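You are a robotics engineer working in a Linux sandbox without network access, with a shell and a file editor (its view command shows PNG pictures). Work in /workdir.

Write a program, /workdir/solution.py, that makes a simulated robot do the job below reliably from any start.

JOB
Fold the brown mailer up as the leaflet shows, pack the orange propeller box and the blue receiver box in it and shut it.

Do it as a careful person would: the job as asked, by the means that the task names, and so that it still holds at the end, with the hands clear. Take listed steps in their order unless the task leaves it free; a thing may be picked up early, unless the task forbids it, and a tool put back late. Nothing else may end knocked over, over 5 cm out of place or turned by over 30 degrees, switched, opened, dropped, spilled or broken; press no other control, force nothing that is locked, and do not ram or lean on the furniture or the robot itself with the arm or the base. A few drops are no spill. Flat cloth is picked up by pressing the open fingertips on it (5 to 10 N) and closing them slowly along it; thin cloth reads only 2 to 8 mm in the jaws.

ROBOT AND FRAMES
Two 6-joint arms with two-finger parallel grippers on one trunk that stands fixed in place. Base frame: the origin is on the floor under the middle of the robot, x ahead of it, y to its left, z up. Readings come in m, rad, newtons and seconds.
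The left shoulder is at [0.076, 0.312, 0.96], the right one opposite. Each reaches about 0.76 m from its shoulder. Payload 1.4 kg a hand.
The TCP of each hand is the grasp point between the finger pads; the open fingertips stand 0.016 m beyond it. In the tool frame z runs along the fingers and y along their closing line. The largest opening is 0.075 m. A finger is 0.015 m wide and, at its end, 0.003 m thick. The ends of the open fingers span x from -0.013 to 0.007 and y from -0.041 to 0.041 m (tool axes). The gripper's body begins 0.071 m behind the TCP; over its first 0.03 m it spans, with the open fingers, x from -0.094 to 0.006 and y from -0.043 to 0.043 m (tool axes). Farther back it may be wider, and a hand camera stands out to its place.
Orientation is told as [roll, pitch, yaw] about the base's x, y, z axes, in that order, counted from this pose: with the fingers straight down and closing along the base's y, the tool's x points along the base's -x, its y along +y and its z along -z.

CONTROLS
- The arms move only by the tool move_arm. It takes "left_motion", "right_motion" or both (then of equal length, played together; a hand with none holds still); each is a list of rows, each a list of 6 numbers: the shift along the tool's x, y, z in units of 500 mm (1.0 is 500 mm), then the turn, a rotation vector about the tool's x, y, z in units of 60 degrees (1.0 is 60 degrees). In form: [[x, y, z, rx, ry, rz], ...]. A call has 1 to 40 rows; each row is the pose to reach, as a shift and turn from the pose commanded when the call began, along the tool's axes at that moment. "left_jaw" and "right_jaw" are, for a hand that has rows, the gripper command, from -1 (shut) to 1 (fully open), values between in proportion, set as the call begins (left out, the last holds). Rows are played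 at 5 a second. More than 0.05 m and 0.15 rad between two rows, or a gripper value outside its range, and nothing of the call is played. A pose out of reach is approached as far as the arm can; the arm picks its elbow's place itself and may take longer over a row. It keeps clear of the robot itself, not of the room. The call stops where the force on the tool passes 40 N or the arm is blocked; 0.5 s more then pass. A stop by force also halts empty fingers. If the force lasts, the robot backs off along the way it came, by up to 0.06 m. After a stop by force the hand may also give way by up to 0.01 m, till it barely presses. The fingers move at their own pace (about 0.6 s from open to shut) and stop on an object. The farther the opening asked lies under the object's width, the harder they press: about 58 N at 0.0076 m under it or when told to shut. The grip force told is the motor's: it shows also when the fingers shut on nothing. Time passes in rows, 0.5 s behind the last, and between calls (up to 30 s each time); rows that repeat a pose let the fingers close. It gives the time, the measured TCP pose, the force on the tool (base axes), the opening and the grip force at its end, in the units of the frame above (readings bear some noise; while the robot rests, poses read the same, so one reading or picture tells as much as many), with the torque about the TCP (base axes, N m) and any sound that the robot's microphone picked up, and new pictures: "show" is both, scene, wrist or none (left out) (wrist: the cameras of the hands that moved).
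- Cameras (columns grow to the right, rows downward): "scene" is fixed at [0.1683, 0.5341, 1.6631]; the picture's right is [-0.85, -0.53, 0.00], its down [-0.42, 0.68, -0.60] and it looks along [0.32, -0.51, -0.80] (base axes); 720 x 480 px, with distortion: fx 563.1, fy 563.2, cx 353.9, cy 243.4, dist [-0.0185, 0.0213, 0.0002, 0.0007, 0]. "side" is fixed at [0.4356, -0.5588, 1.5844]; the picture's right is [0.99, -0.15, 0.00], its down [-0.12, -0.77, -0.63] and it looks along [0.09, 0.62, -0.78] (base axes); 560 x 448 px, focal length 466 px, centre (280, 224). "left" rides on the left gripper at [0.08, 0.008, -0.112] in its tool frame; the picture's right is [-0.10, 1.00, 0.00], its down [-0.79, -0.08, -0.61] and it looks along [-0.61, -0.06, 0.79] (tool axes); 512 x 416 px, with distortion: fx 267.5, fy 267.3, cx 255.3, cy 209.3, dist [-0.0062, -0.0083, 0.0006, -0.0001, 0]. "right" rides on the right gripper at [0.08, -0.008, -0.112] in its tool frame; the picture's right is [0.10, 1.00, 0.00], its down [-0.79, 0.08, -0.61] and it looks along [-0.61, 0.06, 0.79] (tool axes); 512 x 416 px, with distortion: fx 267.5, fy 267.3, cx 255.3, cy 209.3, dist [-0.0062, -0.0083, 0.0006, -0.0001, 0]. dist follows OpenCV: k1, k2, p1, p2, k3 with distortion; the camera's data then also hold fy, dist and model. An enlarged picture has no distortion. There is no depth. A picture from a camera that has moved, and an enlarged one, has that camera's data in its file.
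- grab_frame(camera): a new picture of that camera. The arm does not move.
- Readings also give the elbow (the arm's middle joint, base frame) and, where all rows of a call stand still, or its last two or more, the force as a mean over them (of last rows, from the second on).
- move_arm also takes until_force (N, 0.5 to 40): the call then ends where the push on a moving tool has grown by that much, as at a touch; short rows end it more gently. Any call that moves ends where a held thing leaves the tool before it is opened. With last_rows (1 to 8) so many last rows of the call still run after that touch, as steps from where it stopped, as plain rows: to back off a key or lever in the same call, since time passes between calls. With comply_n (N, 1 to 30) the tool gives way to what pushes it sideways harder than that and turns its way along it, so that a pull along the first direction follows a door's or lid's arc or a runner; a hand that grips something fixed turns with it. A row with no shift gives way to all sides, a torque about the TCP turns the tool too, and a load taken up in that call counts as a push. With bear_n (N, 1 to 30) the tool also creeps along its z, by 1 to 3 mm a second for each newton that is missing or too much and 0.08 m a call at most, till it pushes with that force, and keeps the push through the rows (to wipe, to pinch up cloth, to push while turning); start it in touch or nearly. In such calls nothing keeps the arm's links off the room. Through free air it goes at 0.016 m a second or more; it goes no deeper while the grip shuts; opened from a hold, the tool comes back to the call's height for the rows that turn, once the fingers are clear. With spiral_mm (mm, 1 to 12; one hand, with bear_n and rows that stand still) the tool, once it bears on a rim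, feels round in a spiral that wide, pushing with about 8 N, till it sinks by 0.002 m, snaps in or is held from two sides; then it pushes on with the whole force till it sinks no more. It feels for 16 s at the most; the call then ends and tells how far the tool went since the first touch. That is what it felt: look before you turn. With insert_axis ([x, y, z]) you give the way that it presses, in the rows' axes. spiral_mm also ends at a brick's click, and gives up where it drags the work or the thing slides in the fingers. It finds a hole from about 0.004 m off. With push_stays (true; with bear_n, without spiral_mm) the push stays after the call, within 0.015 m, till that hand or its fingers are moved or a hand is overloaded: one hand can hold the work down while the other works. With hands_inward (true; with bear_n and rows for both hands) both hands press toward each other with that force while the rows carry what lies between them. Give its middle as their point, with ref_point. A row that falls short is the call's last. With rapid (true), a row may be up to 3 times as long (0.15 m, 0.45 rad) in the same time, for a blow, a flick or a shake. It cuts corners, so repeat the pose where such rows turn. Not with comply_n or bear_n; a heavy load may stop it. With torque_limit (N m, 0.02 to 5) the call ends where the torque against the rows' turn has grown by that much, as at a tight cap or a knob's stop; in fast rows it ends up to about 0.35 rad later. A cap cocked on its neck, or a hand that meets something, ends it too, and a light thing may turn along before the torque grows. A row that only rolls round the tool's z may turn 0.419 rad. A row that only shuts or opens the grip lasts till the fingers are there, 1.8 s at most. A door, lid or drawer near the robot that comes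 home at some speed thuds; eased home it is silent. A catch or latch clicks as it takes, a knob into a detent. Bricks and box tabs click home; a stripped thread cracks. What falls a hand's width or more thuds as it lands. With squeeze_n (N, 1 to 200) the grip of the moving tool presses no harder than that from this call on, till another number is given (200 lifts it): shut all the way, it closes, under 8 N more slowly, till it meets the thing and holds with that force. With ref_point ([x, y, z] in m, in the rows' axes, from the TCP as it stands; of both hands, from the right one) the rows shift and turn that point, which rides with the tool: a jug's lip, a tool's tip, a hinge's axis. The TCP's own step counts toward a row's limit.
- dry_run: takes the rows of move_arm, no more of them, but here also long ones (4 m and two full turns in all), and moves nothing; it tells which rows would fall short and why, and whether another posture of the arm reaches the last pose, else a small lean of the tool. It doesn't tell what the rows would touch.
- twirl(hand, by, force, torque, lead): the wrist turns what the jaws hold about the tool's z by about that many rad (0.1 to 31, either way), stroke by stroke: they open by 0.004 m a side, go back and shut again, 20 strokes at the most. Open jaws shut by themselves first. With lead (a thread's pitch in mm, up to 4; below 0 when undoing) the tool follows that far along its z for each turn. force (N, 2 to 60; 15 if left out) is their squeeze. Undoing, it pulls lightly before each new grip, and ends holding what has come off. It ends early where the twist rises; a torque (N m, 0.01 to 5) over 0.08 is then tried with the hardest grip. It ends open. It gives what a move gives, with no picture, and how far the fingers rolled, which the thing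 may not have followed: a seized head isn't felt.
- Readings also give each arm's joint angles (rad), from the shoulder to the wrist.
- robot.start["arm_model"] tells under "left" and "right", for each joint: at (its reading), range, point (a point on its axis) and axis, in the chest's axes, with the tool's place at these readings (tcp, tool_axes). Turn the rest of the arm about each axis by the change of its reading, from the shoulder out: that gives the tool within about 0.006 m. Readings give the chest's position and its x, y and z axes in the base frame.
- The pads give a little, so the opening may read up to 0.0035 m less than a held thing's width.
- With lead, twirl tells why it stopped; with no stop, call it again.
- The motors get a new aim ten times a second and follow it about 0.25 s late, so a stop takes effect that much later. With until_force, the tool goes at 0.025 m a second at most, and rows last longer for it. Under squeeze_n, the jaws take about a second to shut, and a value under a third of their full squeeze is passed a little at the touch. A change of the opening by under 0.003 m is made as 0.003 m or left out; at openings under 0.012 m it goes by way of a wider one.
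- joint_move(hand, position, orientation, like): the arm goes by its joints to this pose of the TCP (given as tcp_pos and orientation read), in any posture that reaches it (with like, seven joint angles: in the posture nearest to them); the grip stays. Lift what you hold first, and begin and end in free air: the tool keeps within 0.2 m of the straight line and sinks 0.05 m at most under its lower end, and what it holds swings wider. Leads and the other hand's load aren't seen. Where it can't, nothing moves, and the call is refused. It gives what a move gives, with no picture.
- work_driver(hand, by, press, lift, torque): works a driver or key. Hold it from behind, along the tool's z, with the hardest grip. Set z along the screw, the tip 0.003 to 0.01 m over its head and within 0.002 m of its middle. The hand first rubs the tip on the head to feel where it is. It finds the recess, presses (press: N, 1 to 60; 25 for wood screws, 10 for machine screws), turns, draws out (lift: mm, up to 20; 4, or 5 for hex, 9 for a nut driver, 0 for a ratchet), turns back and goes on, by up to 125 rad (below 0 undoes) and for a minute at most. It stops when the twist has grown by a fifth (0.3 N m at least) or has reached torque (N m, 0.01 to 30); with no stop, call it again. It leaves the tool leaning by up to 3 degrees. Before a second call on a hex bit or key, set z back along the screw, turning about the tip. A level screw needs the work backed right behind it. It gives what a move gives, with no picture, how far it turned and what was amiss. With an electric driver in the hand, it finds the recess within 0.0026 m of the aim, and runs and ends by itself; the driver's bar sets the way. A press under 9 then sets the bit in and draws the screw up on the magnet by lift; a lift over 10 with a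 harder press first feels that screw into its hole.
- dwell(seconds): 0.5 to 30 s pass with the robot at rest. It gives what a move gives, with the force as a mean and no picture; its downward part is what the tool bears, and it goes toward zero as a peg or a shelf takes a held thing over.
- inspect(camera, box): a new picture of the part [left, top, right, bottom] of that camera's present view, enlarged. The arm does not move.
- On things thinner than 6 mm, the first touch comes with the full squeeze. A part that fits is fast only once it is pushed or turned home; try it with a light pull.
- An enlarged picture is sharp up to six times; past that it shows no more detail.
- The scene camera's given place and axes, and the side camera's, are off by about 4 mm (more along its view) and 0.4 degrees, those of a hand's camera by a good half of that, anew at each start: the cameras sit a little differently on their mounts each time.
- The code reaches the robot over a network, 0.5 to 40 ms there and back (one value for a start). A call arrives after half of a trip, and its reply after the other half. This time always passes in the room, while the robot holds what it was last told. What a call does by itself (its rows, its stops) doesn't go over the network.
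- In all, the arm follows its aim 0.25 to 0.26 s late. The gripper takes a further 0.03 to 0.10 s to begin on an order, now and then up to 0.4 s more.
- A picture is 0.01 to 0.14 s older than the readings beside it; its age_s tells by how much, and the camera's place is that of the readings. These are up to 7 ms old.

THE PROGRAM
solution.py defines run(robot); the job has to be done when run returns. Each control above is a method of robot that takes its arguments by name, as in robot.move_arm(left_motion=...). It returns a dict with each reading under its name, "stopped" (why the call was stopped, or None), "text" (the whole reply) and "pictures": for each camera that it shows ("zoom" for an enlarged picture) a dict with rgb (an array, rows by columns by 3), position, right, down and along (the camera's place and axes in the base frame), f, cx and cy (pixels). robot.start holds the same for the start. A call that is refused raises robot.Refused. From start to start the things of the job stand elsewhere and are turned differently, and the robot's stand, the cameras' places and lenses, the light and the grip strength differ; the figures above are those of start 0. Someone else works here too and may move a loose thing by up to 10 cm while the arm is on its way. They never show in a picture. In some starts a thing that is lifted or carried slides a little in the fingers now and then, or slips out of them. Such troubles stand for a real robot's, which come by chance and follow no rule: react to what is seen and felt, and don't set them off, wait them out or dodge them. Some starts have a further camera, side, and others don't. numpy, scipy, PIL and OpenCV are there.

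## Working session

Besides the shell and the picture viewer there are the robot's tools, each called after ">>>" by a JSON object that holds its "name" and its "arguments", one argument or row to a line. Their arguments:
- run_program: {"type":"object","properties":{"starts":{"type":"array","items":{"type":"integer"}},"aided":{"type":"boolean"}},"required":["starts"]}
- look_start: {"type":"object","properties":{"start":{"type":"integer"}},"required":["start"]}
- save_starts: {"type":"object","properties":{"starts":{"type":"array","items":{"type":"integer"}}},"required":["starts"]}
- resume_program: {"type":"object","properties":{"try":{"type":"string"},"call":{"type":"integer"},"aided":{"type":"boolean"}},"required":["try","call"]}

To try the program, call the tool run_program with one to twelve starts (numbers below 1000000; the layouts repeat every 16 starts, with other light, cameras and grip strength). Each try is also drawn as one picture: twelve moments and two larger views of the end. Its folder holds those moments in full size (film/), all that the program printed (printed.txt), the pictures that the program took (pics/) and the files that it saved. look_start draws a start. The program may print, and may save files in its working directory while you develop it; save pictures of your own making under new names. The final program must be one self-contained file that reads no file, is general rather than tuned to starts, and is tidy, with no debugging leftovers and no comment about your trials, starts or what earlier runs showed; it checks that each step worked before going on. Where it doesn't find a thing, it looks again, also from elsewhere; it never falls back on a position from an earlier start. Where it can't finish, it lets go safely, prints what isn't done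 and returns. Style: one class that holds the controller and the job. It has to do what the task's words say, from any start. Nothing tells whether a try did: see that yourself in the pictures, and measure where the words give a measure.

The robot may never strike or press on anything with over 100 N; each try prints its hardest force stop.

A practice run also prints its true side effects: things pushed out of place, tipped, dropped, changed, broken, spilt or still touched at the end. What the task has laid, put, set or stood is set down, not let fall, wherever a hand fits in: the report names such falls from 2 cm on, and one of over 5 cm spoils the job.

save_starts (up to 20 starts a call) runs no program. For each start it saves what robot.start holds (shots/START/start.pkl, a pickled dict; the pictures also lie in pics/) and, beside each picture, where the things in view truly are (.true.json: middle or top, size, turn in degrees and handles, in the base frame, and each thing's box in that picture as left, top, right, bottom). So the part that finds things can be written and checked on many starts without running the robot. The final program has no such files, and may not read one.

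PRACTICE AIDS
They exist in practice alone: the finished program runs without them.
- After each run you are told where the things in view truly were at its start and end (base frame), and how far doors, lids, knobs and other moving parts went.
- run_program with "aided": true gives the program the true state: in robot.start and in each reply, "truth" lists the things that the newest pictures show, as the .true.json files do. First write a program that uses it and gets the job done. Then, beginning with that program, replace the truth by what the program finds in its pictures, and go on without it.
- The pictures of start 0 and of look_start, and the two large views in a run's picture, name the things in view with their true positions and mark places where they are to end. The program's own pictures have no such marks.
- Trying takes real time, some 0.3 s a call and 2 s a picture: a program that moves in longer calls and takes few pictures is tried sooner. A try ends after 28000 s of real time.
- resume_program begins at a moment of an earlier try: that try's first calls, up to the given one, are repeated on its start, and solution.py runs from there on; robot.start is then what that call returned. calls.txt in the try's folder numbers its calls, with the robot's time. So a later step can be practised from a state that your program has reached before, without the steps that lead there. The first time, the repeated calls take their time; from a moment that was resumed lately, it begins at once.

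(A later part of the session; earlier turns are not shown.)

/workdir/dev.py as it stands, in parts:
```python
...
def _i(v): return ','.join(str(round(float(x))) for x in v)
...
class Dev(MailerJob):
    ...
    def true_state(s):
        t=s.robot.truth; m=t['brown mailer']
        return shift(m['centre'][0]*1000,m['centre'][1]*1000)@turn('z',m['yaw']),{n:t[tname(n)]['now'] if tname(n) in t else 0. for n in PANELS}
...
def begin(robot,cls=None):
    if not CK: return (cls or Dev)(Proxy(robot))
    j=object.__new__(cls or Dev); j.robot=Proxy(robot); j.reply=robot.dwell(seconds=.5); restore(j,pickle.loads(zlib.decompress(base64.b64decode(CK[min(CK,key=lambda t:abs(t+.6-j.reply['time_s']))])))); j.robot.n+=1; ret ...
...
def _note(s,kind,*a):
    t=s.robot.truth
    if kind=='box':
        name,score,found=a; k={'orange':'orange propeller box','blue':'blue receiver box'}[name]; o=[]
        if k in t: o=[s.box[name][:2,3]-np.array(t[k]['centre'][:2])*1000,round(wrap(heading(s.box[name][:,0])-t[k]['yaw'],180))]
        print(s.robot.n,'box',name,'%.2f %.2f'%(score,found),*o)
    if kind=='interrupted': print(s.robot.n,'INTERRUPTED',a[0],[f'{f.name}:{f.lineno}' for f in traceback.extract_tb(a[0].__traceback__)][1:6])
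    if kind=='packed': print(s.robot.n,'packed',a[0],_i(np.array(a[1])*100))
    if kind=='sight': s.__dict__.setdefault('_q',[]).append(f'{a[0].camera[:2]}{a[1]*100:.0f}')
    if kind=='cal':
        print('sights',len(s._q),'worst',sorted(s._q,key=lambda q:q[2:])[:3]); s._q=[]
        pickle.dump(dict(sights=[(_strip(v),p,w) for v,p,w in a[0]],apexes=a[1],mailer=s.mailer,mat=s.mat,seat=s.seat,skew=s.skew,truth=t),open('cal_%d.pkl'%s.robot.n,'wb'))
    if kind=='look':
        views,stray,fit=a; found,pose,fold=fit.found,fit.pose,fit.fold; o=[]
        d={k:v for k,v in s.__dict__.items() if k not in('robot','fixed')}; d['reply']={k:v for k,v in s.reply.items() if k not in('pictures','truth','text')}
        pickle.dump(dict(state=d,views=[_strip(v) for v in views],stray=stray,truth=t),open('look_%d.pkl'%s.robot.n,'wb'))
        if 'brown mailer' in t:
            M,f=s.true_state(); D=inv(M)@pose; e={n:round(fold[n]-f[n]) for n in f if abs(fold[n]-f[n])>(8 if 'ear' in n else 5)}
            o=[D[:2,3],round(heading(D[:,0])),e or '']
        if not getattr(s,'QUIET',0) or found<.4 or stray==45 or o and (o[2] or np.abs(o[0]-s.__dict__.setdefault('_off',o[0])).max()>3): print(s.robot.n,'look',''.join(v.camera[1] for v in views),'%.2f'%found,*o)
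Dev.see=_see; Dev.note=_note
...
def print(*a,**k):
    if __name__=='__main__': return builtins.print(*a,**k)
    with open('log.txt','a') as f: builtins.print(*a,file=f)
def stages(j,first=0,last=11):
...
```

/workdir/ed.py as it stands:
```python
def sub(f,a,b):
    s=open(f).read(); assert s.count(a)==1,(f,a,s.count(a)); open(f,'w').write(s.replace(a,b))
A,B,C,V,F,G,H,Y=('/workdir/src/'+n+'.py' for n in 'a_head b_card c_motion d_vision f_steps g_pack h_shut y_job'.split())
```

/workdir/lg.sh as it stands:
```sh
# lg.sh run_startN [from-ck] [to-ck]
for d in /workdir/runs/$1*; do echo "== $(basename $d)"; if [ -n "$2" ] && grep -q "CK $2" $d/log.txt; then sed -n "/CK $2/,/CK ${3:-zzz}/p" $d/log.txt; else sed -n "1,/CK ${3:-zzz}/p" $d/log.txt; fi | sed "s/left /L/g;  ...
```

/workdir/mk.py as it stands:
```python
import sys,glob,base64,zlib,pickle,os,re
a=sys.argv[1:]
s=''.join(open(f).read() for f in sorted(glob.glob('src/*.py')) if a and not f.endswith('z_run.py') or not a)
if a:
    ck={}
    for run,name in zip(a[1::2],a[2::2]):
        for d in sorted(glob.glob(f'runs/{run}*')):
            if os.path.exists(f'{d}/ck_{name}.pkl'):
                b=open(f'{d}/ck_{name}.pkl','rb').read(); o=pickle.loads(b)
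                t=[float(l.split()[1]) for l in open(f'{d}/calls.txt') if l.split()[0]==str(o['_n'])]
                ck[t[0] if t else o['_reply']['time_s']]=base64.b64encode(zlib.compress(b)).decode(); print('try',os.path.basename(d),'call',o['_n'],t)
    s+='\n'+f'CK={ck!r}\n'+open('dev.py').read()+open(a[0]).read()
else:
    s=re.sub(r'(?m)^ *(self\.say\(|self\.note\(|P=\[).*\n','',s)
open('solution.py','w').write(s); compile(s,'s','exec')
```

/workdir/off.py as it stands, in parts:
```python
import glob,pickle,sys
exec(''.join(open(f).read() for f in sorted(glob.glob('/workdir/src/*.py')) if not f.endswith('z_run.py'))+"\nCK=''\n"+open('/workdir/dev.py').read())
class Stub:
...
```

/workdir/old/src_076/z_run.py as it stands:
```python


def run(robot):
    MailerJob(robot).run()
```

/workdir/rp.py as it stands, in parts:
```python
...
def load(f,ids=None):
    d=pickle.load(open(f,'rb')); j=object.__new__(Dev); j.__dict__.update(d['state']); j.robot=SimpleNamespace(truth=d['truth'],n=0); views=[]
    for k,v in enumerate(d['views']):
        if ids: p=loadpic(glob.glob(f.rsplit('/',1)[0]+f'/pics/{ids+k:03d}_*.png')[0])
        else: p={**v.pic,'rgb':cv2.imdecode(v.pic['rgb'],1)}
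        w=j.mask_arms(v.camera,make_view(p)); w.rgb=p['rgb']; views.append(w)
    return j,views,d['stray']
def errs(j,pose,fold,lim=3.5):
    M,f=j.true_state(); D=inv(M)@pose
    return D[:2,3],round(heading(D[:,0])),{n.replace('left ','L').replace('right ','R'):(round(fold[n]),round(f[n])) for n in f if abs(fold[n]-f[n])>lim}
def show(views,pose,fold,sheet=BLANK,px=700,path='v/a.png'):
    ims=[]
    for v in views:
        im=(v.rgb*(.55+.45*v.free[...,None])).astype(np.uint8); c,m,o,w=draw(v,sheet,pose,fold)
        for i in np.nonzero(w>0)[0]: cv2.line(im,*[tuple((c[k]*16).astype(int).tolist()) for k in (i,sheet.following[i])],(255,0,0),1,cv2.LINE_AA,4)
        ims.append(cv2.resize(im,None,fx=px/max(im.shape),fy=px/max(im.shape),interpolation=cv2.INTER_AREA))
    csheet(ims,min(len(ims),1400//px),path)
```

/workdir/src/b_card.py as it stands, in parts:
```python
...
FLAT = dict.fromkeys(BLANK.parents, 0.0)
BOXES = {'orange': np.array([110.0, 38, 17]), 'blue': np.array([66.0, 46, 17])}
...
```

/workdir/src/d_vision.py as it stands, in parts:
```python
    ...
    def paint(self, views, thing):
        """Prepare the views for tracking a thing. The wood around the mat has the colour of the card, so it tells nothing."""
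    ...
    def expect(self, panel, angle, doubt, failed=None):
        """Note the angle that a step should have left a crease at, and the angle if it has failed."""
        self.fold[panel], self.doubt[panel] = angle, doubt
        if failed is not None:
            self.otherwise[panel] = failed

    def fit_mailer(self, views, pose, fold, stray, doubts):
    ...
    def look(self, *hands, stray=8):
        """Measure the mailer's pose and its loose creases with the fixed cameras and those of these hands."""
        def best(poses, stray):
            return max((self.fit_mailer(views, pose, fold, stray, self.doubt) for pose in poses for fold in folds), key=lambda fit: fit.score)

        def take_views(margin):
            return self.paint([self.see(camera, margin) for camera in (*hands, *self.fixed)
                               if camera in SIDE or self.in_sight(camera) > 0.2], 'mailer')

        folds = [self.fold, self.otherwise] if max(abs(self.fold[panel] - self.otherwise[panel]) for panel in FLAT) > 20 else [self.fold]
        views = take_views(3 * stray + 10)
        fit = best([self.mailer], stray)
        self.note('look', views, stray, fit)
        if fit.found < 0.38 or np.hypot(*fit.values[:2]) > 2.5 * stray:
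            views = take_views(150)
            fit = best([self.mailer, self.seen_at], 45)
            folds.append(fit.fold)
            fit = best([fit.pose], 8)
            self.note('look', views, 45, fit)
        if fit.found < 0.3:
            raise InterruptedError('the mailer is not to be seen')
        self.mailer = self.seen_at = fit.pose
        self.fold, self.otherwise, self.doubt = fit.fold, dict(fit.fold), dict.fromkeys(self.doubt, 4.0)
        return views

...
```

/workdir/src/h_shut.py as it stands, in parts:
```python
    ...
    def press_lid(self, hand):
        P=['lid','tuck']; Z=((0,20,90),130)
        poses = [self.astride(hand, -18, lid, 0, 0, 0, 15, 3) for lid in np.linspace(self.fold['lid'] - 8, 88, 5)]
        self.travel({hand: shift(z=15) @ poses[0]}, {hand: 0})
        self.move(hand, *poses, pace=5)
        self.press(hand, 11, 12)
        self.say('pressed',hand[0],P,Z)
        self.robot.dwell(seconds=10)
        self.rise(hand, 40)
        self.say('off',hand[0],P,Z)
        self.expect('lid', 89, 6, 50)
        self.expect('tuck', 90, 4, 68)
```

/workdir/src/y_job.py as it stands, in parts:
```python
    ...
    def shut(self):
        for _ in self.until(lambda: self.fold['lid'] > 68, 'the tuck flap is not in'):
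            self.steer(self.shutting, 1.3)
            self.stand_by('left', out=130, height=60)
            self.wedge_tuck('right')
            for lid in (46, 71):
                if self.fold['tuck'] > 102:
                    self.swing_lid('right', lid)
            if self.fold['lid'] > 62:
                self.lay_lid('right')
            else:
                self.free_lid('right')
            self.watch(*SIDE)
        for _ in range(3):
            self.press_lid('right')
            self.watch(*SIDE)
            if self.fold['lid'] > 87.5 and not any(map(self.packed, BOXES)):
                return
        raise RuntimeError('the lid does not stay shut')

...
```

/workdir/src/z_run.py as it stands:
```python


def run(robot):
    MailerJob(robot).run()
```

View /workdir/v/a.png

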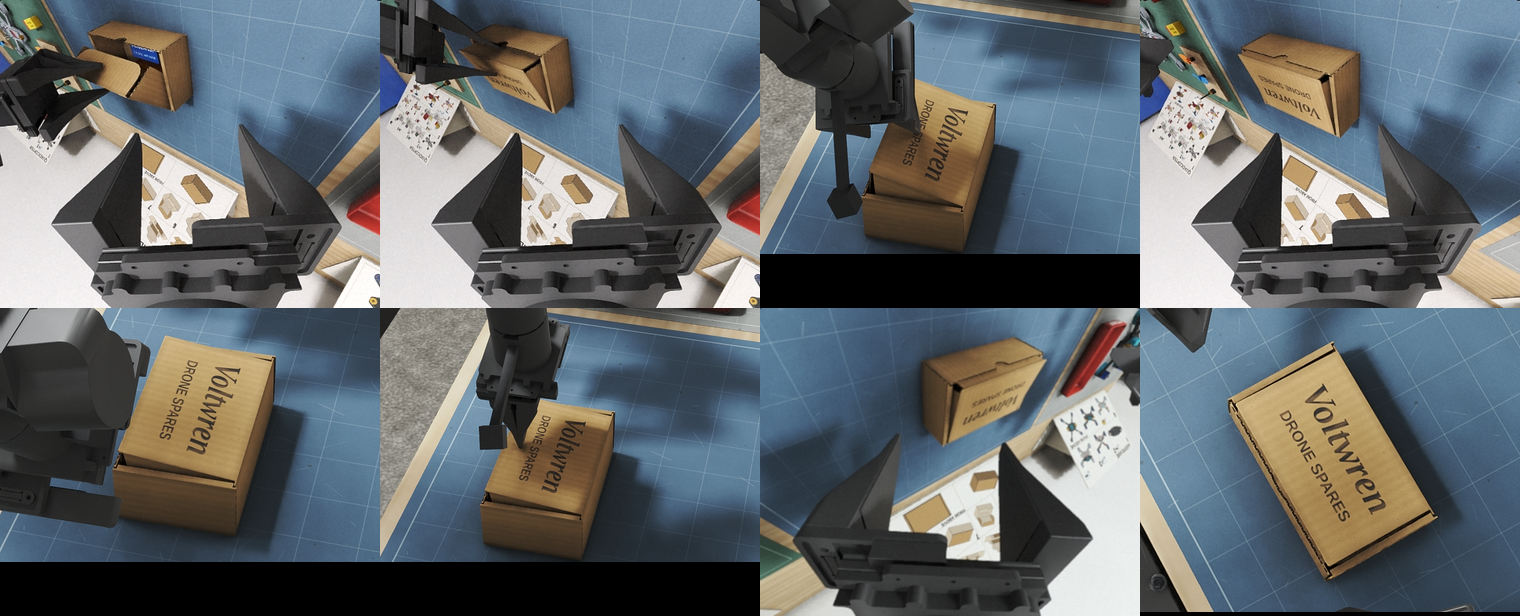

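```bash
cd /workdir; cat rp.py; ls runs/083_start4/*.pkl
```

```text
exec(open('off.py').read())
from util import loadpic,sheet as csheet
import time,json
def looks(run): return sorted(glob.glob(f'runs/{run}*/look_*.pkl'),key=lambda f:(f.split('/')[1],int(f.split('_')[-1][:-4])))
def load(f,ids=None):
    d=pickle.load(open(f,'rb')); j=object.__new__(Dev); j.__dict__.update(d['state']); j.robot=SimpleNamespace(truth=d['truth'],n=0); views=[]
    for k,v in enumerate(d['views']):
        if ids: p=loadpic(glob.glob(f.rsplit('/',1)[0]+f'/pics/{ids+k:03d}_*.png')[0])
        else: p={**v.pic,'rgb':cv2.imdecode(v.pic['rgb'],1)}
        w=j.mask_arms(v.camera,make_view(p)); w.rgb=p['rgb']; views.append(w)
    return j,views,d['stray']
def errs(j,pose,fold,lim=3.5):
    M,f=j.true_state(); D=inv(M)@pose
    return D[:2,3],round(heading(D[:,0])),{n.replace('left ','L').replace('right ','R'):(round(fold[n]),round(f[n])) for n in f if abs(fold[n]-f[n])>lim}
def show(views,pose,fold,sheet=BLANK,px=700,path='v/a.png'):
    ims=[]
    for v in views:
        im=(v.rgb*(.55+.45*v.free[...,None])).astype(np.uint8); c,m,o,w=draw(v,sheet,pose,fold)
        for i in np.nonzero(w>0)[0]: cv2.line(im,*[tuple((c[k]*16).astype(int).tolist()) for k in (i,sheet.following[i])],(255,0,0),1,cv2.LINE_AA,4)
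        ims.append(cv2.resize(im,None,fx=px/max(im.shape),fy=px/max(im.shape),interpolation=cv2.INTER_AREA))
    csheet(ims,min(len(ims),1400//px),path)
runs/083_start4/ck_shut.pkl
runs/083_start4/look_671.pkl
runs/083_start4/look_680.pkl
runs/083_start4/look_688.pkl
runs/083_start4/look_693.pkl
runs/083_start4/look_698.pkl
runs/083_start4/look_713.pkl
runs/083_start4/look_725.pkl
runs/083_start4/look_730.pkl
runs/083_start4/look_735.pkl
```

```bash
cd /workdir; cat > t.py <<'E'
exec(open('rp.py').read())
for f in ('runs/083_start4/look_713.pkl','runs/083_start4/look_725.pkl','runs/082_start4/look_708.pkl'):
    j,views,stray=load(f); j.paint(views,'mailer'); print(f,j.doubt, j.true_state()[1]['lid'])
    for lid in (74,78,82,86,90,94):
        fold={**j.fold,'lid':lid,'tuck':180-lid}
        fit=j.fit_mailer(views,j.mailer,fold,3,{'lid':1.2,'tuck':1.2})
        print(lid,'%.1f %.3f %.1f'%(fit.fold['lid'],fit.found,fit.score),errs(j,fit.pose,fit.fold)[:2])
fit=j.fit_mailer(views,j.mailer,{**j.fold,'lid':83,'tuck':96},3,{'lid':1.2,'tuck':1.2})
show(views,fit.pose,fit.fold)
E
python t.py
```

```text
runs/083_start4/look_713.pkl {'tuck': 8, 'lid': 10, 'left wing': 4.0, 'right wing': 4.0} 81.6
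74 81.0 0.502 2148.3 (array([-4.3, -2.3]), 0)
78 82.4 0.530 2180.7 (array([-4.3, -2.3]), 0)
82 82.8 0.545 2172.9 (array([-4.3, -2.2]), 0)
86 83.0 0.522 2181.1 (array([-4.3, -2.2]), 0)
90 92.1 0.474 2125.7 (array([-4.4, -2.1]), 0)
94 94.6 0.475 2110.5 (array([-4.5, -2.1]), 0)
runs/083_start4/look_725.pkl {'tuck': 4, 'lid': 6, 'left wing': 4.0, 'right wing': 4.0} 81.8
74 81.1 0.474 2155.2 (array([-4.6, -2.1]), 0)
78 82.4 0.509 2184.0 (array([-4.7, -2.1]), 0)
82 82.8 0.508 2174.5 (array([-4.7, -2.1]), 0)
86 83.0 0.491 2183.5 (array([-4.7, -2. ]), 0)
90 92.0 0.442 2130.3 (array([-4.7, -2. ]), 0)
94 94.4 0.442 2116.4 (array([-4.7, -2. ]), 0)
runs/082_start4/look_708.pkl {'tuck': 8, 'lid': 12, 'left wing': 4.0, 'right wing': 4.0} 83.4
74 80.2 0.443 2173.5 (array([-4.3, -1.9]), 0)
78 81.3 0.455 2195.8 (array([-4.4, -1.8]), 0)
82 81.9 0.456 2190.6 (array([-4.4, -1.7]), 0)
86 82.3 0.444 2202.8 (array([-4.4, -1.7]), 0)
90 91.9 0.404 2145.8 (array([-4.4, -1.8]), 0)
94 94.2 0.398 2134.1 (array([-4.5, -1.8]), 0)
```

View /workdir/v/a.png

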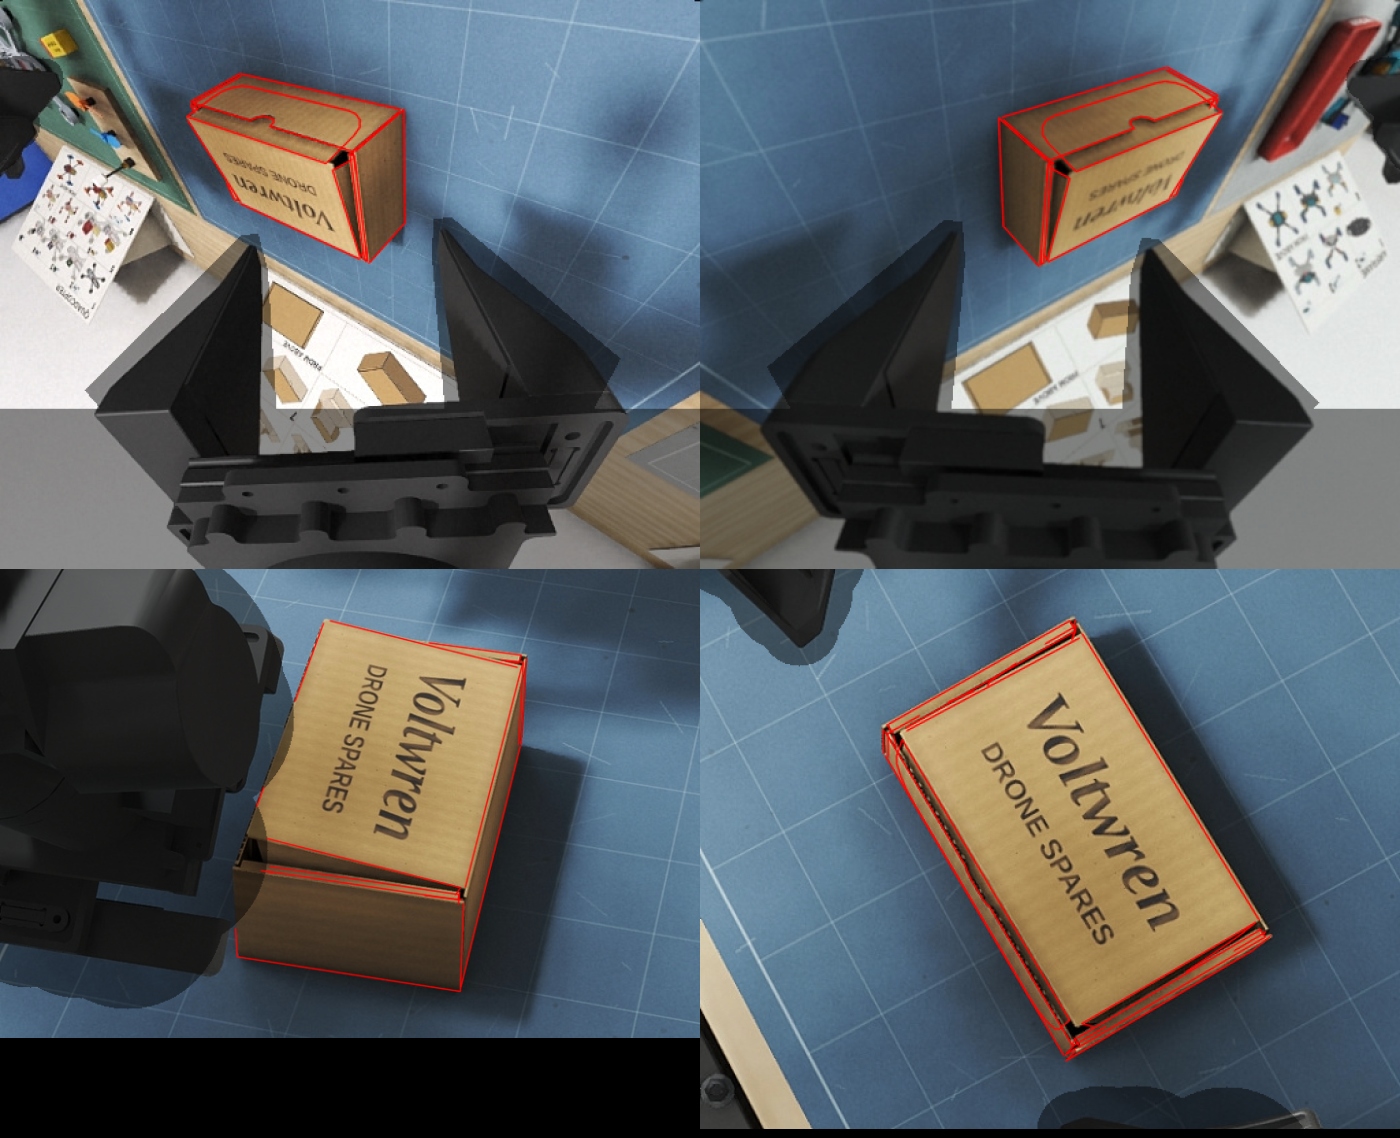

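```bash
cd /workdir; python - <<'E'
from ed import *
sub(V,"for panel in FLAT) > 20 else","for panel in FLAT) > 6 else")
sub(H,'''        self.expect('lid', 89, 6, 50)
        self.expect('tuck', 90, 4, 68)
''','''        self.expect('lid', 90, 6, 79)
        self.expect('tuck', 89, 4, 98)
''')
sub(Y,"if self.fold['lid'] > 87.5 and not any(map(self.packed, BOXES)):","if self.fold['lid'] > 87:")
sub('/workdir/dev.py',"        if not getattr(s,'QUIET',0) or found<.4","        if np.hypot(*fit.values[:2])>9 and stray<10 or abs(fit.values[2])>3.5 and stray<10: print(s.robot.n,'moved',_i(fit.values[:3]),[f.name for f in traceback.extract_stack()[-5:-2]])\n        if not getattr(s,'QUIET',0) or found<.4")
E
cat > x.py <<'E'
def run(robot):
    j=begin(robot); j.VERB=1; j.QUIET=1; stages(j)
E
python mk.py x.py; rm -rf old/src_084; cp -r src old/src_084
```

```text
(no output)
```

>>> {"name": "run_program", "arguments": {
  "starts": [0,5,6,7,8,9],
  "aided": true
}}

```text
start 0: the program ran to its end; ended at 644 s after 363 calls; force stops 0; side effects: spares mailer is still touched; picture: runs/084_start0/film.png
truly, at the start (base frame, m): brown mailer middle [0.483, 0.06, 0.741], turned -116.0 degrees; orange propeller box middle [0.571, 0.349, 0.748], turned -163.0 degrees; brown mailer inside top [0.487, 0.058, 0.742], turned -116.0 degrees; blue receiver box middle [0.527, -0.27, 0.748], turned 140.0 degrees; brown mailer right inner wall middle [0.406, -0.098, 0.741], turned to -0.0 degrees (shut 90.0, open 0.0); brown mailer right wall top middle [0.419, -0.071, 0.741], turned to -0.0 degrees (shut 90.0, open 0.0); brown mailer right front ear middle [0.367, -0.001, 0.741], turned to -0.0 degrees (shut 90.0, open 0.0); brown mailer right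 outer wall middle [0.433, -0.043, 0.741], turned to -0.0 degrees (shut 90.0, open 0.0); brown mailer right back ear middle [0.507, -0.069, 0.741], turned to 0.0 degrees (shut 90.0, open 0.0); brown mailer front wall middle [0.412, 0.095, 0.741], turned to 0.0 degrees (shut 90.0, open 0.0); brown mailer right lid wing middle [0.583, -0.098, 0.741], turned to 0.0 degrees (shut 90.0, open 0.0); brown mailer back wall middle [0.555, 0.025, 0.741], turned to -0.0 degrees (shut 90.0, open 0.0); brown mailer left front ear middle [0.46, 0.189, 0.741], turned to -0.0 degrees (shut 90.0, open 0.0); brown mailer lid middle [0.625, -0.009, 0.741], turned to -0.0 degrees (shut 90.0, open 0.0); arm middle [0.505, 0.706, 0.763], turned -140.0 degrees; brown mailer left outer wall middle [0.533, 0.163, 0.741], turned to -0.0 degrees (shut 90.0, open 0.0)
truly, at the end (base frame, m): brown mailer middle [0.437, 0.065, 0.741], turned -90.0 degrees; orange propeller box middle [0.571, 0.349, 0.748], turned -163.0 degrees; brown mailer inside top [0.441, 0.065, 0.742], turned -90.0 degrees; blue receiver box middle [0.527, -0.27, 0.748], turned 140.0 degrees; brown mailer front wall middle [0.378, 0.065, 0.768], turned to 74.1 degrees (shut 90.0, open 0.0); brown mailer back wall middle [0.497, 0.065, 0.768], turned to 70.8 degrees (shut 90.0, open 0.0); brown mailer right front ear middle [0.376, -0.04, 0.766], turned to -4.5 degrees (shut 90.0, open 0.0); brown mailer right outer wall middle [0.437, -0.049, 0.741], turned to 0.1 degrees (shut 90.0, open 0.0); brown mailer left front ear middle [0.4, 0.147, 0.773], turned to 94.4 degrees (shut 90.0, open 0.0); brown mailer right back ear middle [0.499, -0.04, 0.765], turned to -6.9 degrees (shut 90.0, open 0.0); brown mailer left back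 ear middle [0.476, 0.152, 0.774], turned to 80.9 degrees (shut 90.0, open 0.0); brown mailer right wall top middle [0.436, -0.08, 0.741], turned to -1.0 degrees (shut 90.0, open 0.0); brown mailer left outer wall middle [0.437, 0.18, 0.741], turned to 0.0 degrees (shut 90.0, open 0.0); brown mailer lid middle [0.537, 0.065, 0.834], turned to -18.7 degrees (shut 90.0, open 0.0); brown mailer right inner wall middle [0.436, -0.11, 0.745], turned to 9.7 degrees (shut 90.0, open 0.0); brown mailer left inner wall middle [0.437, 0.24, 0.745], turned to 7.7 degrees (shut 90.0, open 0.0)
truly, parts that move: brown mailer right inner wall turns from 90 (shut) to 0 (open) degrees: -0 at the start, -0.2 to 29.2 on the way, 9.7 at the end; brown mailer right wall top turns from 90 (shut) to 0 (open) degrees: -0 at the start, -1.2 to 11.9 on the way, -1 at the end; brown mailer right front ear turns from 90 (shut) to 0 (open) degrees: -0 at the start, -17 to 0.3 on the way, -4.5 at the end; brown mailer right outer wall turns from 90 (shut) to 0 (open) degrees: -0 at the start, -0.2 to 0.3 on the way, 0.1 at the end; brown mailer right back ear turns from 90 (shut) to 0 (open) degrees: 0 at the start, -18.8 to 0.6 on the way, -6.9 at the end; brown mailer front wall turns from 90 (shut) to 0 (open) degrees: 0 at the start, 0 to 145.5 on the way, 74.1 at the end; brown mailer right lid wing turns from 90 (shut) to 0 (open) degrees: 0 at the start, 0 to 0.6 on the way, 0.5 at the end; brown mailer back wall turns from 90 (shut) to 0 (open) degrees: -0 at the start, -0.2 to 148.9 on the way, 70.8 at the end
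UNFINISHED fold_ears the left front ear is not in

start 5: the program ran to its end; ended at 1320 s after 746 calls; force stops 0; side effects: none; picture: runs/084_start5/film.png
truly, at the start (base frame, m): brown mailer middle [0.447, 0.033, 0.741], turned 57.0 degrees; orange propeller box middle [0.423, 0.302, 0.748], turned -111.0 degrees; brown mailer inside top [0.443, 0.035, 0.742], turned 57.0 degrees; blue receiver box middle [0.594, -0.22, 0.748], turned -137.0 degrees; yellow flight battery middle [0.359, -0.465, 0.75], turned -78.0 degrees; orange propeller middle [0.439, -0.465, 0.768], turned -95.0 degrees; quadcopter motor middle [0.284, -0.535, 0.754], turned -50.0 degrees; quadcopter motor middle [0.284, -0.47, 0.754], turned 30.0 degrees; blue propeller middle [0.494, -0.465, 0.768], turned -92.0 degrees; white aerial middle [0.549, -0.465, 0.79], turned -90.0 degrees; long peg board middle [0.494, -0.465, 0.755], turned -90.0 degrees; brown mailer lid middle [0.314, 0.118, 0.741], turned to -0.0 degrees (shut 90.0, open 0.0); brown mailer tuck flap middle [0.251, 0.159, 0.741], turned to -0.0 degrees (shut 90.0, open 0.0); brown mailer back wall middle [0.38, 0.076, 0.741], turned to -0.0 degrees (shut 90.0, open 0.0); brown mailer left lid wing middle [0.26, 0.036, 0.741], turned to 0.0 degrees (shut 90.0, open 0.0); brown mailer right lid wing middle [0.366, 0.202, 0.741], turned to 0.0 degrees (shut 90.0, open 0.0)
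truly, at the end (base frame, m): brown mailer middle [0.398, -0.029, 0.741], turned -95.0 degrees; orange propeller box middle [0.423, -0.031, 0.75], turned -96.0 degrees; brown mailer inside top [0.402, -0.03, 0.742], turned -95.0 degrees; blue receiver box middle [0.378, -0.027, 0.75], turned -96.0 degrees; brown mailer right lid wing middle [0.416, -0.11, 0.846], turned to 85.2 degrees (shut 90.0, open 0.0); brown mailer left lid wing middle [0.428, 0.047, 0.846], turned to 88.3 degrees (shut 90.0, open 0.0); brown mailer right wall top middle [0.392, -0.113, 0.798], turned to 87.6 degrees (shut 90.0, open 0.0); brown mailer left wall top middle [0.405, 0.054, 0.798], turned to 87.0 degrees (shut 90.0, open 0.0); brown mailer left front ear middle [0.376, 0.056, 0.768], turned to 89.4 degrees (shut 90.0, open 0.0); brown mailer right front ear middle [0.363, -0.11, 0.768], turned to 89.4 degrees (shut 90.0, open 0.0); brown mailer right outer wall middle [0.392, -0.115, 0.77], turned to 89.5 degrees (shut 90.0, open 0.0); brown mailer right inner wall middle [0.392, -0.11, 0.77], turned to 91.6 degrees (shut 90.0, open 0.0); brown mailer left outer wall middle [0.405, 0.057, 0.77], turned to 89.5 degrees (shut 90.0, open 0.0); brown mailer left inner wall middle [0.405, 0.051, 0.77], turned to 92.3 degrees (shut 90.0, open 0.0); brown mailer tuck flap middle [0.414, -0.03, 0.909], turned to 54.6 degrees (shut 90.0, open 0.0); brown mailer lid middle [0.443, -0.033, 0.848], turned to 6.6 degrees (shut 90.0, open 0.0)
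truly, parts that move: brown mailer lid turns from 90 (shut) to 0 (open) degrees: -0 at the start, -59.8 to 90.4 on the way, 6.6 at the end; brown mailer tuck flap turns from 90 (shut) to 0 (open) degrees: -0 at the start, -0 to 95.1 on the way, 54.6 at the end; brown mailer back wall turns from 90 (shut) to 0 (open) degrees: -0 at the start, -0.3 to 148.8 on the way, 90.4 at the end; brown mailer left lid wing turns from 90 (shut) to 0 (open) degrees: 0 at the start, 0 to 148.9 on the way, 88.3 at the end; brown mailer right lid wing turns from 90 (shut) to 0 (open) degrees: 0 at the start, 0 to 143.8 on the way, 85.2 at the end; brown mailer right back ear turns from 90 (shut) to 0 (open) degrees: 0 at the start, -18.7 to 142.1 on the way, 89.4 at the end; brown mailer left inner wall turns from 90 (shut) to 0 (open) degrees: -0 at the start, -0.9 to 108.9 on the way, 92.3 at the end; brown mailer right outer wall turns from 90 (shut) to 0 (open) degrees: -0 at the start, -0.3 to 92.3 on the way, 89.5 at the end
UNFINISHED shut the tuck flap is not in

start 6: the program ran to its end; ended at 216 s after 113 calls; force stops 0; side effects: none; picture: runs/084_start6/film.png
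truly, at the start (base frame, m): brown mailer middle [0.424, -0.001, 0.741], turned -61.0 degrees; orange propeller box middle [0.375, 0.277, 0.748], turned 63.0 degrees; brown mailer inside top [0.427, 0.001, 0.742], turned -61.0 degrees; blue receiver box middle [0.571, -0.301, 0.748], turned -44.0 degrees; brown mailer left inner wall middle [0.339, 0.152, 0.741], turned to -0.0 degrees (shut 90.0, open 0.0); brown mailer left wall top middle [0.353, 0.126, 0.741], turned to -0.0 degrees (shut 90.0, open 0.0); brown mailer left outer wall middle [0.368, 0.099, 0.741], turned to -0.0 degrees (shut 90.0, open 0.0); brown mailer left front ear middle [0.305, 0.053, 0.741], turned to -0.0 degrees (shut 90.0, open 0.0); quadcopter motor middle [0.284, -0.47, 0.754], turned 30.0 degrees; quadcopter motor middle [0.284, -0.535, 0.754], turned -50.0 degrees; brown mailer left back ear middle [0.441, 0.129, 0.741], turned to 0.0 degrees (shut 90.0, open 0.0); yellow flight battery middle [0.359, -0.465, 0.75], turned -78.0 degrees; brown mailer front wall middle [0.355, -0.04, 0.741], turned to 0.0 degrees (shut 90.0, open 0.0); orange propeller middle [0.439, -0.465, 0.768], turned -95.0 degrees; brown mailer back wall middle [0.493, 0.038, 0.741], turned to -0.0 degrees (shut 90.0, open 0.0); brown mailer left lid wing middle [0.515, 0.162, 0.741], turned to 0.0 degrees (shut 90.0, open 0.0)
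truly, at the end (base frame, m): brown mailer middle [0.424, -0.001, 0.741], turned -61.0 degrees; orange propeller box middle [0.378, 0.277, 0.748], turned 63.0 degrees; brown mailer inside top [0.427, 0.001, 0.742], turned -61.0 degrees; blue receiver box middle [0.571, -0.301, 0.748], turned -44.0 degrees; quadcopter motor middle [0.284, -0.47, 0.754], turned 30.0 degrees; yellow flight battery middle [0.359, -0.465, 0.75], turned -78.0 degrees; scrap tray middle [0.419, 0.445, 0.755], turned -90.0 degrees; orange propeller middle [0.439, -0.465, 0.768], turned -95.0 degrees; brown mailer left inner wall middle [0.339, 0.152, 0.741], turned to -0.0 degrees (shut 90.0, open 0.0); quadcopter motor middle [0.284, -0.535, 0.754], turned -50.0 degrees; brown mailer left wall top middle [0.353, 0.126, 0.741], turned to -0.0 degrees (shut 90.0, open 0.0); blue propeller middle [0.494, -0.465, 0.768], turned -92.0 degrees; brown mailer right front ear middle [0.407, -0.131, 0.741], turned to -0.0 degrees (shut 90.0, open 0.0); long peg board middle [0.494, -0.465, 0.755], turned -90.0 degrees; brown mailer left outer wall middle [0.368, 0.099, 0.741], turned to -0.0 degrees (shut 90.0, open 0.0); brown mailer left back ear middle [0.441, 0.129, 0.741], turned to 0.0 degrees (shut 90.0, open 0.0)
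truly, parts that move: brown mailer left inner wall turns from 90 (shut) to 0 (open) degrees: -0 at the start, -0 to -0 on the way, -0 at the end; brown mailer left wall top turns from 90 (shut) to 0 (open) degrees: -0 at the start, -0 to -0 on the way, -0 at the end; brown mailer left outer wall turns from 90 (shut) to 0 (open) degrees: -0 at the start, -0 to -0 on the way, -0 at the end; brown mailer left front ear turns from 90 (shut) to 0 (open) degrees: -0 at the start, -0 to -0 on the way, -0 at the end; brown mailer left back ear turns from 90 (shut) to 0 (open) degrees: 0 at the start, 0 to 0 on the way, 0 at the end; brown mailer front wall turns from 90 (shut) to 0 (open) degrees: 0 at the start, 0 to 0 on the way, 0 at the end; brown mailer back wall turns from 90 (shut) to 0 (open) degrees: -0 at the start, -0 to -0 on the way, -0 at the end; brown mailer left lid wing turns from 90 (shut) to 0 (open) degrees: 0 at the start, 0 to 0 on the way, 0 at the end
UNFINISHED clear_way the orange box is in the way

start 7: the program ran to its end; ended at 1166 s after 708 calls; force stops 0; side effects: none; picture: runs/084_start7/film.png
truly, at the start (base frame, m): brown mailer middle [0.337, 0.014, 0.741], turned 175.0 degrees; orange propeller box middle [0.365, 0.201, 0.748], turned -11.0 degrees; brown mailer inside top [0.337, 0.01, 0.742], turned 175.0 degrees; blue receiver box middle [0.405, -0.324, 0.748], turned 57.0 degrees; scrap tray middle [0.369, 0.445, 0.755], turned -90.0 degrees; brown mailer lid middle [0.323, -0.143, 0.741], turned to -0.0 degrees (shut 90.0, open 0.0); brown mailer left lid wing middle [0.421, -0.153, 0.741], turned to 0.0 degrees (shut 90.0, open 0.0); brown mailer tuck flap middle [0.316, -0.218, 0.741],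 turned to -0.0 degrees (shut 90.0, open 0.0); gold thumb nut middle [0.359, 0.646, 0.768], turned -90.0 degrees; brown mailer back wall middle [0.33, -0.065, 0.741], turned to -0.0 degrees (shut 90.0, open 0.0); arm middle [0.306, 0.655, 0.763], turned -140.0 degrees; brown mailer left back ear middle [0.435, -0.073, 0.741], turned to 0.0 degrees (shut 90.0, open 0.0); brown mailer right lid wing middle [0.224, -0.136, 0.741], turned to 0.0 degrees (shut 90.0, open 0.0); arm middle [0.412, 0.655, 0.763], turned -40.0 degrees; top deck middle [0.359, 0.7, 0.766], turned -90.0 degrees; brown mailer right back ear middle [0.225, -0.054, 0.741], turned to 0.0 degrees (shut 90.0, open 0.0)
truly, at the end (base frame, m): brown mailer middle [0.42, -0.028, 0.741], turned -93.0 degrees; orange propeller box middle [0.445, -0.029, 0.75], turned -93.0 degrees; brown mailer inside top [0.424, -0.028, 0.742], turned -93.0 degrees; blue receiver box middle [0.403, -0.023, 0.75], turned 86.0 degrees; scrap tray middle [0.369, 0.445, 0.755], turned -90.0 degrees; yellow flight battery middle [0.309, -0.465, 0.75], turned -78.0 degrees; orange propeller middle [0.389, -0.465, 0.768], turned -95.0 degrees; quadcopter motor middle [0.234, -0.47, 0.754], turned 30.0 degrees; blue propeller middle [0.444, -0.465, 0.768], turned -92.0 degrees; long peg board middle [0.444, -0.465, 0.755], turned -90.0 degrees; white aerial middle [0.499, -0.465, 0.79], turned -90.0 degrees; brown mailer right wall top middle [0.415, -0.112, 0.798], turned to 88.8 degrees (shut 90.0, open 0.0); brown mailer right front ear middle [0.386, -0.11, 0.768], turned to 89.4 degrees (shut 90.0, open 0.0); quadcopter motor middle [0.234, -0.535, 0.754], turned -50.0 degrees; brown mailer right outer wall middle [0.415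, -0.114, 0.77], turned to 89.5 degrees (shut 90.0, open 0.0); brown mailer right lid wing middle [0.415, -0.106, 0.775], turned to 89.0 degrees (shut 90.0, open 0.0)
truly, parts that move: brown mailer lid turns from 90 (shut) to 0 (open) degrees: -0 at the start, -59.7 to 91.3 on the way, 91.3 at the end; brown mailer left lid wing turns from 90 (shut) to 0 (open) degrees: 0 at the start, -0.2 to 151 on the way, 89.3 at the end; brown mailer tuck flap turns from 90 (shut) to 0 (open) degrees: -0 at the start, -0 to 118.4 on the way, 88.2 at the end; brown mailer back wall turns from 90 (shut) to 0 (open) degrees: -0 at the start, -0.2 to 149.5 on the way, 91 at the end; brown mailer left back ear turns from 90 (shut) to 0 (open) degrees: 0 at the start, -20.7 to 142.3 on the way, 89.4 at the end; brown mailer right lid wing turns from 90 (shut) to 0 (open) degrees: 0 at the start, 0 to 149.7 on the way, 89 at the end; brown mailer right back ear turns from 90 (shut) to 0 (open) degrees: 0 at the start, -20.7 to 147.5 on the way, 89.4 at the end; brown mailer right front ear turns from 90 (shut) to 0 (open) degrees: -0 at the start, -20.9 to 145.8 on the way, 89.4 at the end
OK

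start 8: the program ran to its end; ended at 1264 s after 710 calls; force stops 0; side effects: none; picture: runs/084_start8/film.png
truly, at the start (base frame, m): brown mailer middle [0.391, -0.023, 0.741], turned -159.0 degrees; orange propeller box middle [0.323, 0.196, 0.748], turned 96.0 degrees; brown mailer inside top [0.393, -0.027, 0.742], turned -159.0 degrees; blue receiver box middle [0.336, -0.42, 0.748], turned 20.0 degrees; brown mailer right lid wing middle [0.356, -0.207, 0.741], turned to 0.0 degrees (shut 90.0, open 0.0); brown mailer lid middle [0.448, -0.17, 0.741], turned to -0.0 degrees (shut 90.0, open 0.0); brown mailer right back ear middle [0.321, -0.134, 0.741], turned to 0.0 degrees (shut 90.0, open 0.0); brown mailer tuck flap middle [0.475, -0.241, 0.741], turned to -0.0 degrees (shut 90.0, open 0.0); brown mailer right front ear middle [0.265, 0.012, 0.741], turned to -0.0 degrees (shut 90.0, open 0.0); brown mailer back wall middle [0.42, -0.097, 0.741], turned to -0.0 degrees (shut 90.0, open 0.0); brown mailer front wall middle [0.363, 0.051, 0.741], turned to 0.0 degrees (shut 90.0, open 0.0); brown mailer right outer wall middle [0.284, -0.064, 0.741], turned to -0.0 degrees (shut 90.0, open 0.0); brown mailer right wall top middle [0.256, -0.075, 0.741], turned to -0.0 degrees (shut 90.0, open 0.0); brown mailer right inner wall middle [0.228, -0.086, 0.741], turned to -0.0 degrees (shut 90.0, open 0.0); brown mailer left lid wing middle [0.54, -0.136, 0.741], turned to 0.0 degrees (shut 90.0, open 0.0); brown mailer left front ear middle [0.462, 0.087, 0.741], turned to -0.0 degrees (shut 90.0, open 0.0)
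truly, at the end (base frame, m): orange propeller box middle [0.436, -0.078, 0.75], turned 83.0 degrees; blue receiver box middle [0.393, -0.068, 0.75], turned 85.0 degrees; scrap tray middle [0.419, 0.345, 0.755], turned -90.0 degrees; brown mailer right wall top middle [0.415, -0.16, 0.798], turned to 89.6 degrees (shut 90.0, open 0.0); brown mailer right lid wing middle [0.412, -0.154, 0.784], turned to 88.7 degrees (shut 90.0, open 0.0); brown mailer right outer wall middle [0.414, -0.162, 0.77], turned to 89.5 degrees (shut 90.0, open 0.0); brown mailer right inner wall middle [0.415, -0.157, 0.77], turned to 89.7 degrees (shut 90.0, open 0.0); arm middle [0.356, 0.555, 0.763], turned -140.0 degrees; gold thumb nut middle [0.409, 0.546, 0.768], turned -90.0 degrees; yellow flight battery middle [0.359, -0.565, 0.75], turned -78.0 degrees; quadcopter motor middle [0.284, -0.57, 0.754], turned 30.0 degrees; brown mailer tuck flap middle [0.369, -0.074, 0.785], turned to 96.6 degrees (shut 90.0, open 0.0); brown mailer lid middle [0.419, -0.076, 0.804], turned to 82.0 degrees (shut 90.0, open 0.0); brown mailer front wall middle [0.367, -0.074, 0.769], turned to 89.7 degrees (shut 90.0, open 0.0); orange propeller middle [0.439, -0.565, 0.768], turned -95.0 degrees; arm middle [0.462, 0.555, 0.763], turned -40.0 degrees
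truly, parts that move: brown mailer right lid wing turns from 90 (shut) to 0 (open) degrees: 0 at the start, -0.8 to 144.7 on the way, 88.7 at the end; brown mailer lid turns from 90 (shut) to 0 (open) degrees: -0 at the start, -60.6 to 90.4 on the way, 82 at the end; brown mailer right back ear turns from 90 (shut) to 0 (open) degrees: 0 at the start, -21.6 to 140.6 on the way, 89.4 at the end; brown mailer tuck flap turns from 90 (shut) to 0 (open) degrees: -0 at the start, -0 to 117 on the way, 96.6 at the end; brown mailer right front ear turns from 90 (shut) to 0 (open) degrees: -0 at the start, -18.2 to 149.9 on the way, 89.4 at the end; brown mailer back wall turns from 90 (shut) to 0 (open) degrees: -0 at the start, -0.3 to 149.9 on the way, 90.6 at the end; brown mailer front wall turns from 90 (shut) to 0 (open) degrees: 0 at the start, 0 to 145.9 on the way, 89.7 at the end; brown mailer right outer wall turns from 90 (shut) to 0 (open) degrees: -0 at the start, -0.3 to 92.5 on the way, 89.5 at the end
OK

start 9: the program ran to its end; ended at 1357 s after 791 calls; force stops 0; side effects: none; picture: runs/084_start9/film.png
truly, at the start (base frame, m): brown mailer middle [0.463, -0.127, 0.741], turned -128.0 degrees; orange propeller box middle [0.339, 0.097, 0.748], turned -4.0 degrees; brown mailer inside top [0.466, -0.129, 0.742], turned -128.0 degrees; blue receiver box middle [0.401, -0.369, 0.748], turned 176.0 degrees; brown mailer right inner wall middle [0.356, -0.266, 0.741], turned to -0.0 degrees (shut 90.0, open 0.0); brown mailer right wall top middle [0.374, -0.242, 0.741], turned to -0.0 degrees (shut 90.0, open 0.0); brown mailer right outer wall middle [0.393, -0.217, 0.741], turned to -0.0 degrees (shut 90.0, open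 0.0); brown mailer right back ear middle [0.46, -0.258, 0.741], turned to 0.0 degrees (shut 90.0, open 0.0); brown mailer right front ear middle [0.337, -0.163, 0.741], turned to -0.0 degrees (shut 90.0, open 0.0); brown mailer right lid wing middle [0.529, -0.302, 0.741], turned to 0.0 degrees (shut 90.0, open 0.0); brown mailer front wall middle [0.401, -0.078, 0.741], turned to 0.0 degrees (shut 90.0, open 0.0); brown mailer left front ear middle [0.466, 0.004, 0.741], turned to -0.0 degrees (shut 90.0, open 0.0); brown mailer back wall middle [0.526, -0.176, 0.741], turned to -0.0 degrees (shut 90.0, open 0.0); brown mailer lid middle [0.588, -0.223, 0.741], turned to -0.0 degrees (shut 90.0, open 0.0); yellow flight battery middle [0.409, -0.565, 0.75], turned -78.0 degrees; quadcopter motor middle [0.334, -0.57, 0.754], turned 30.0 degrees
truly, at the end (base frame, m): brown mailer middle [0.422, -0.074, 0.741], turned -97.0 degrees; orange propeller box middle [0.45, -0.08, 0.75], turned -95.0 degrees; brown mailer inside top [0.426, -0.074, 0.742], turned -97.0 degrees; blue receiver box middle [0.406, -0.07, 0.75], turned -98.0 degrees; brown mailer right lid wing middle [0.435, -0.155, 0.846], turned to 86.4 degrees (shut 90.0, open 0.0); brown mailer right wall top middle [0.411, -0.157, 0.798], turned to 87.7 degrees (shut 90.0, open 0.0); brown mailer left lid wing middle [0.455, 0.001, 0.846], turned to 87.6 degrees (shut 90.0, open 0.0); brown mailer left wall top middle [0.433, 0.009, 0.798], turned to 87.7 degrees (shut 90.0, open 0.0); brown mailer left front ear middle [0.404, 0.013, 0.768], turned to 89.4 degrees (shut 90.0, open 0.0); brown mailer right outer wall middle [0.411, -0.159, 0.77], turned to 89.5 degrees (shut 90.0, open 0.0); brown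 mailer right inner wall middle [0.412, -0.154, 0.77], turned to 91.6 degrees (shut 90.0, open 0.0); brown mailer left outer wall middle [0.433, 0.012, 0.77], turned to 89.5 degrees (shut 90.0, open 0.0); brown mailer left inner wall middle [0.432, 0.007, 0.77], turned to 91.6 degrees (shut 90.0, open 0.0); brown mailer tuck flap middle [0.438, -0.076, 0.909], turned to 53.7 degrees (shut 90.0, open 0.0); brown mailer left back ear middle [0.461, 0.006, 0.768], turned to 89.5 degrees (shut 90.0, open 0.0); brown mailer lid middle [0.466, -0.079, 0.848], turned to 6.6 degrees (shut 90.0, open 0.0)
truly, parts that move: brown mailer right inner wall turns from 90 (shut) to 0 (open) degrees: -0 at the start, -0.4 to 105.6 on the way, 91.6 at the end; brown mailer right wall top turns from 90 (shut) to 0 (open) degrees: -0 at the start, -1 to 103.4 on the way, 87.7 at the end; brown mailer right outer wall turns from 90 (shut) to 0 (open) degrees: -0 at the start, -0.2 to 92.2 on the way, 89.5 at the end; brown mailer right back ear turns from 90 (shut) to 0 (open) degrees: 0 at the start, -20 to 146.4 on the way, 89.5 at the end; brown mailer right front ear turns from 90 (shut) to 0 (open) degrees: -0 at the start, -12.9 to 146.8 on the way, 89.4 at the end; brown mailer right lid wing turns from 90 (shut) to 0 (open) degrees: 0 at the start, -0.3 to 145.6 on the way, 86.4 at the end; brown mailer front wall turns from 90 (shut) to 0 (open) degrees: 0 at the start, -0.3 to 144.2 on the way, 89.9 at the end; brown mailer left front ear turns from 90 (shut) to 0 (open) degrees: -0 at the start, -12.9 to 146 on the way, 89.4 at the end
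UNFINISHED shut the tuck flap is not in
```

```bash
cd /workdir; sh lg.sh 084_start0 raise_back; sh lg.sh 084_start6
```

```text
== 084_start0
CK raise_back 240 t 404.0
252 look eici 0.59 [1.7 2.8] 0 
281 loosened l -174,-14,14 e -5,1,10 F 3,-4,21 w 56 | 24 | -2,-3,0,0
306 loosened r 174,-15,14 e 6,0,14 F 0,-4,21 w 55 | 29 | 2,-3,1,0
332 ear off | 71,81 | -1,-1,0,0
341 ear off | 78,87 | -1,-3,0,0
345 look eci 0.56 [-0.1  2.4] 0 {front: -17, Lfront ear: -87}
350 ear off | 75,94 | -1,-2,0,0
354 look eci 0.59 [-0.   3.2] 0 {front: -13, Lfront ear: -94}
359 ear off | 74,94 | 0,-2,0,0
363 look eci 0.57 [-0.7  2.5] 0 {front: -13, Lfront ear: -94}
UNFINISHED the Lfront ear is not in
{front: 74, back: 71, lid: -19, tuck: 7, Lfront ear: 94, Lback ear: 81, Linner: 8, Rfront ear: -4, Rback ear: -7, Rinner: 10}
== 084_start6
sights 25 worst [ri49, ri52, ri56]
CK prepare 53 t 110.8
58 box blue 0.57 0.51 [-1.4  3.7] 0
63 box orange 0.42 0.47 [-0.8  2.5] 0
73 box orange 0.42 0.46 [-0.3  2.6] 0
83 box orange 0.42 0.47 [-0.4  2.5] 0
93 box orange 0.42 0.46 [-0.   2.5] 0
103 box orange 0.43 0.45 [-0.4  3.1] 0
113 box orange 0.42 0.46 [-0.8  2.5] 0
UNFINISHED the orange box is in the way
{}
```

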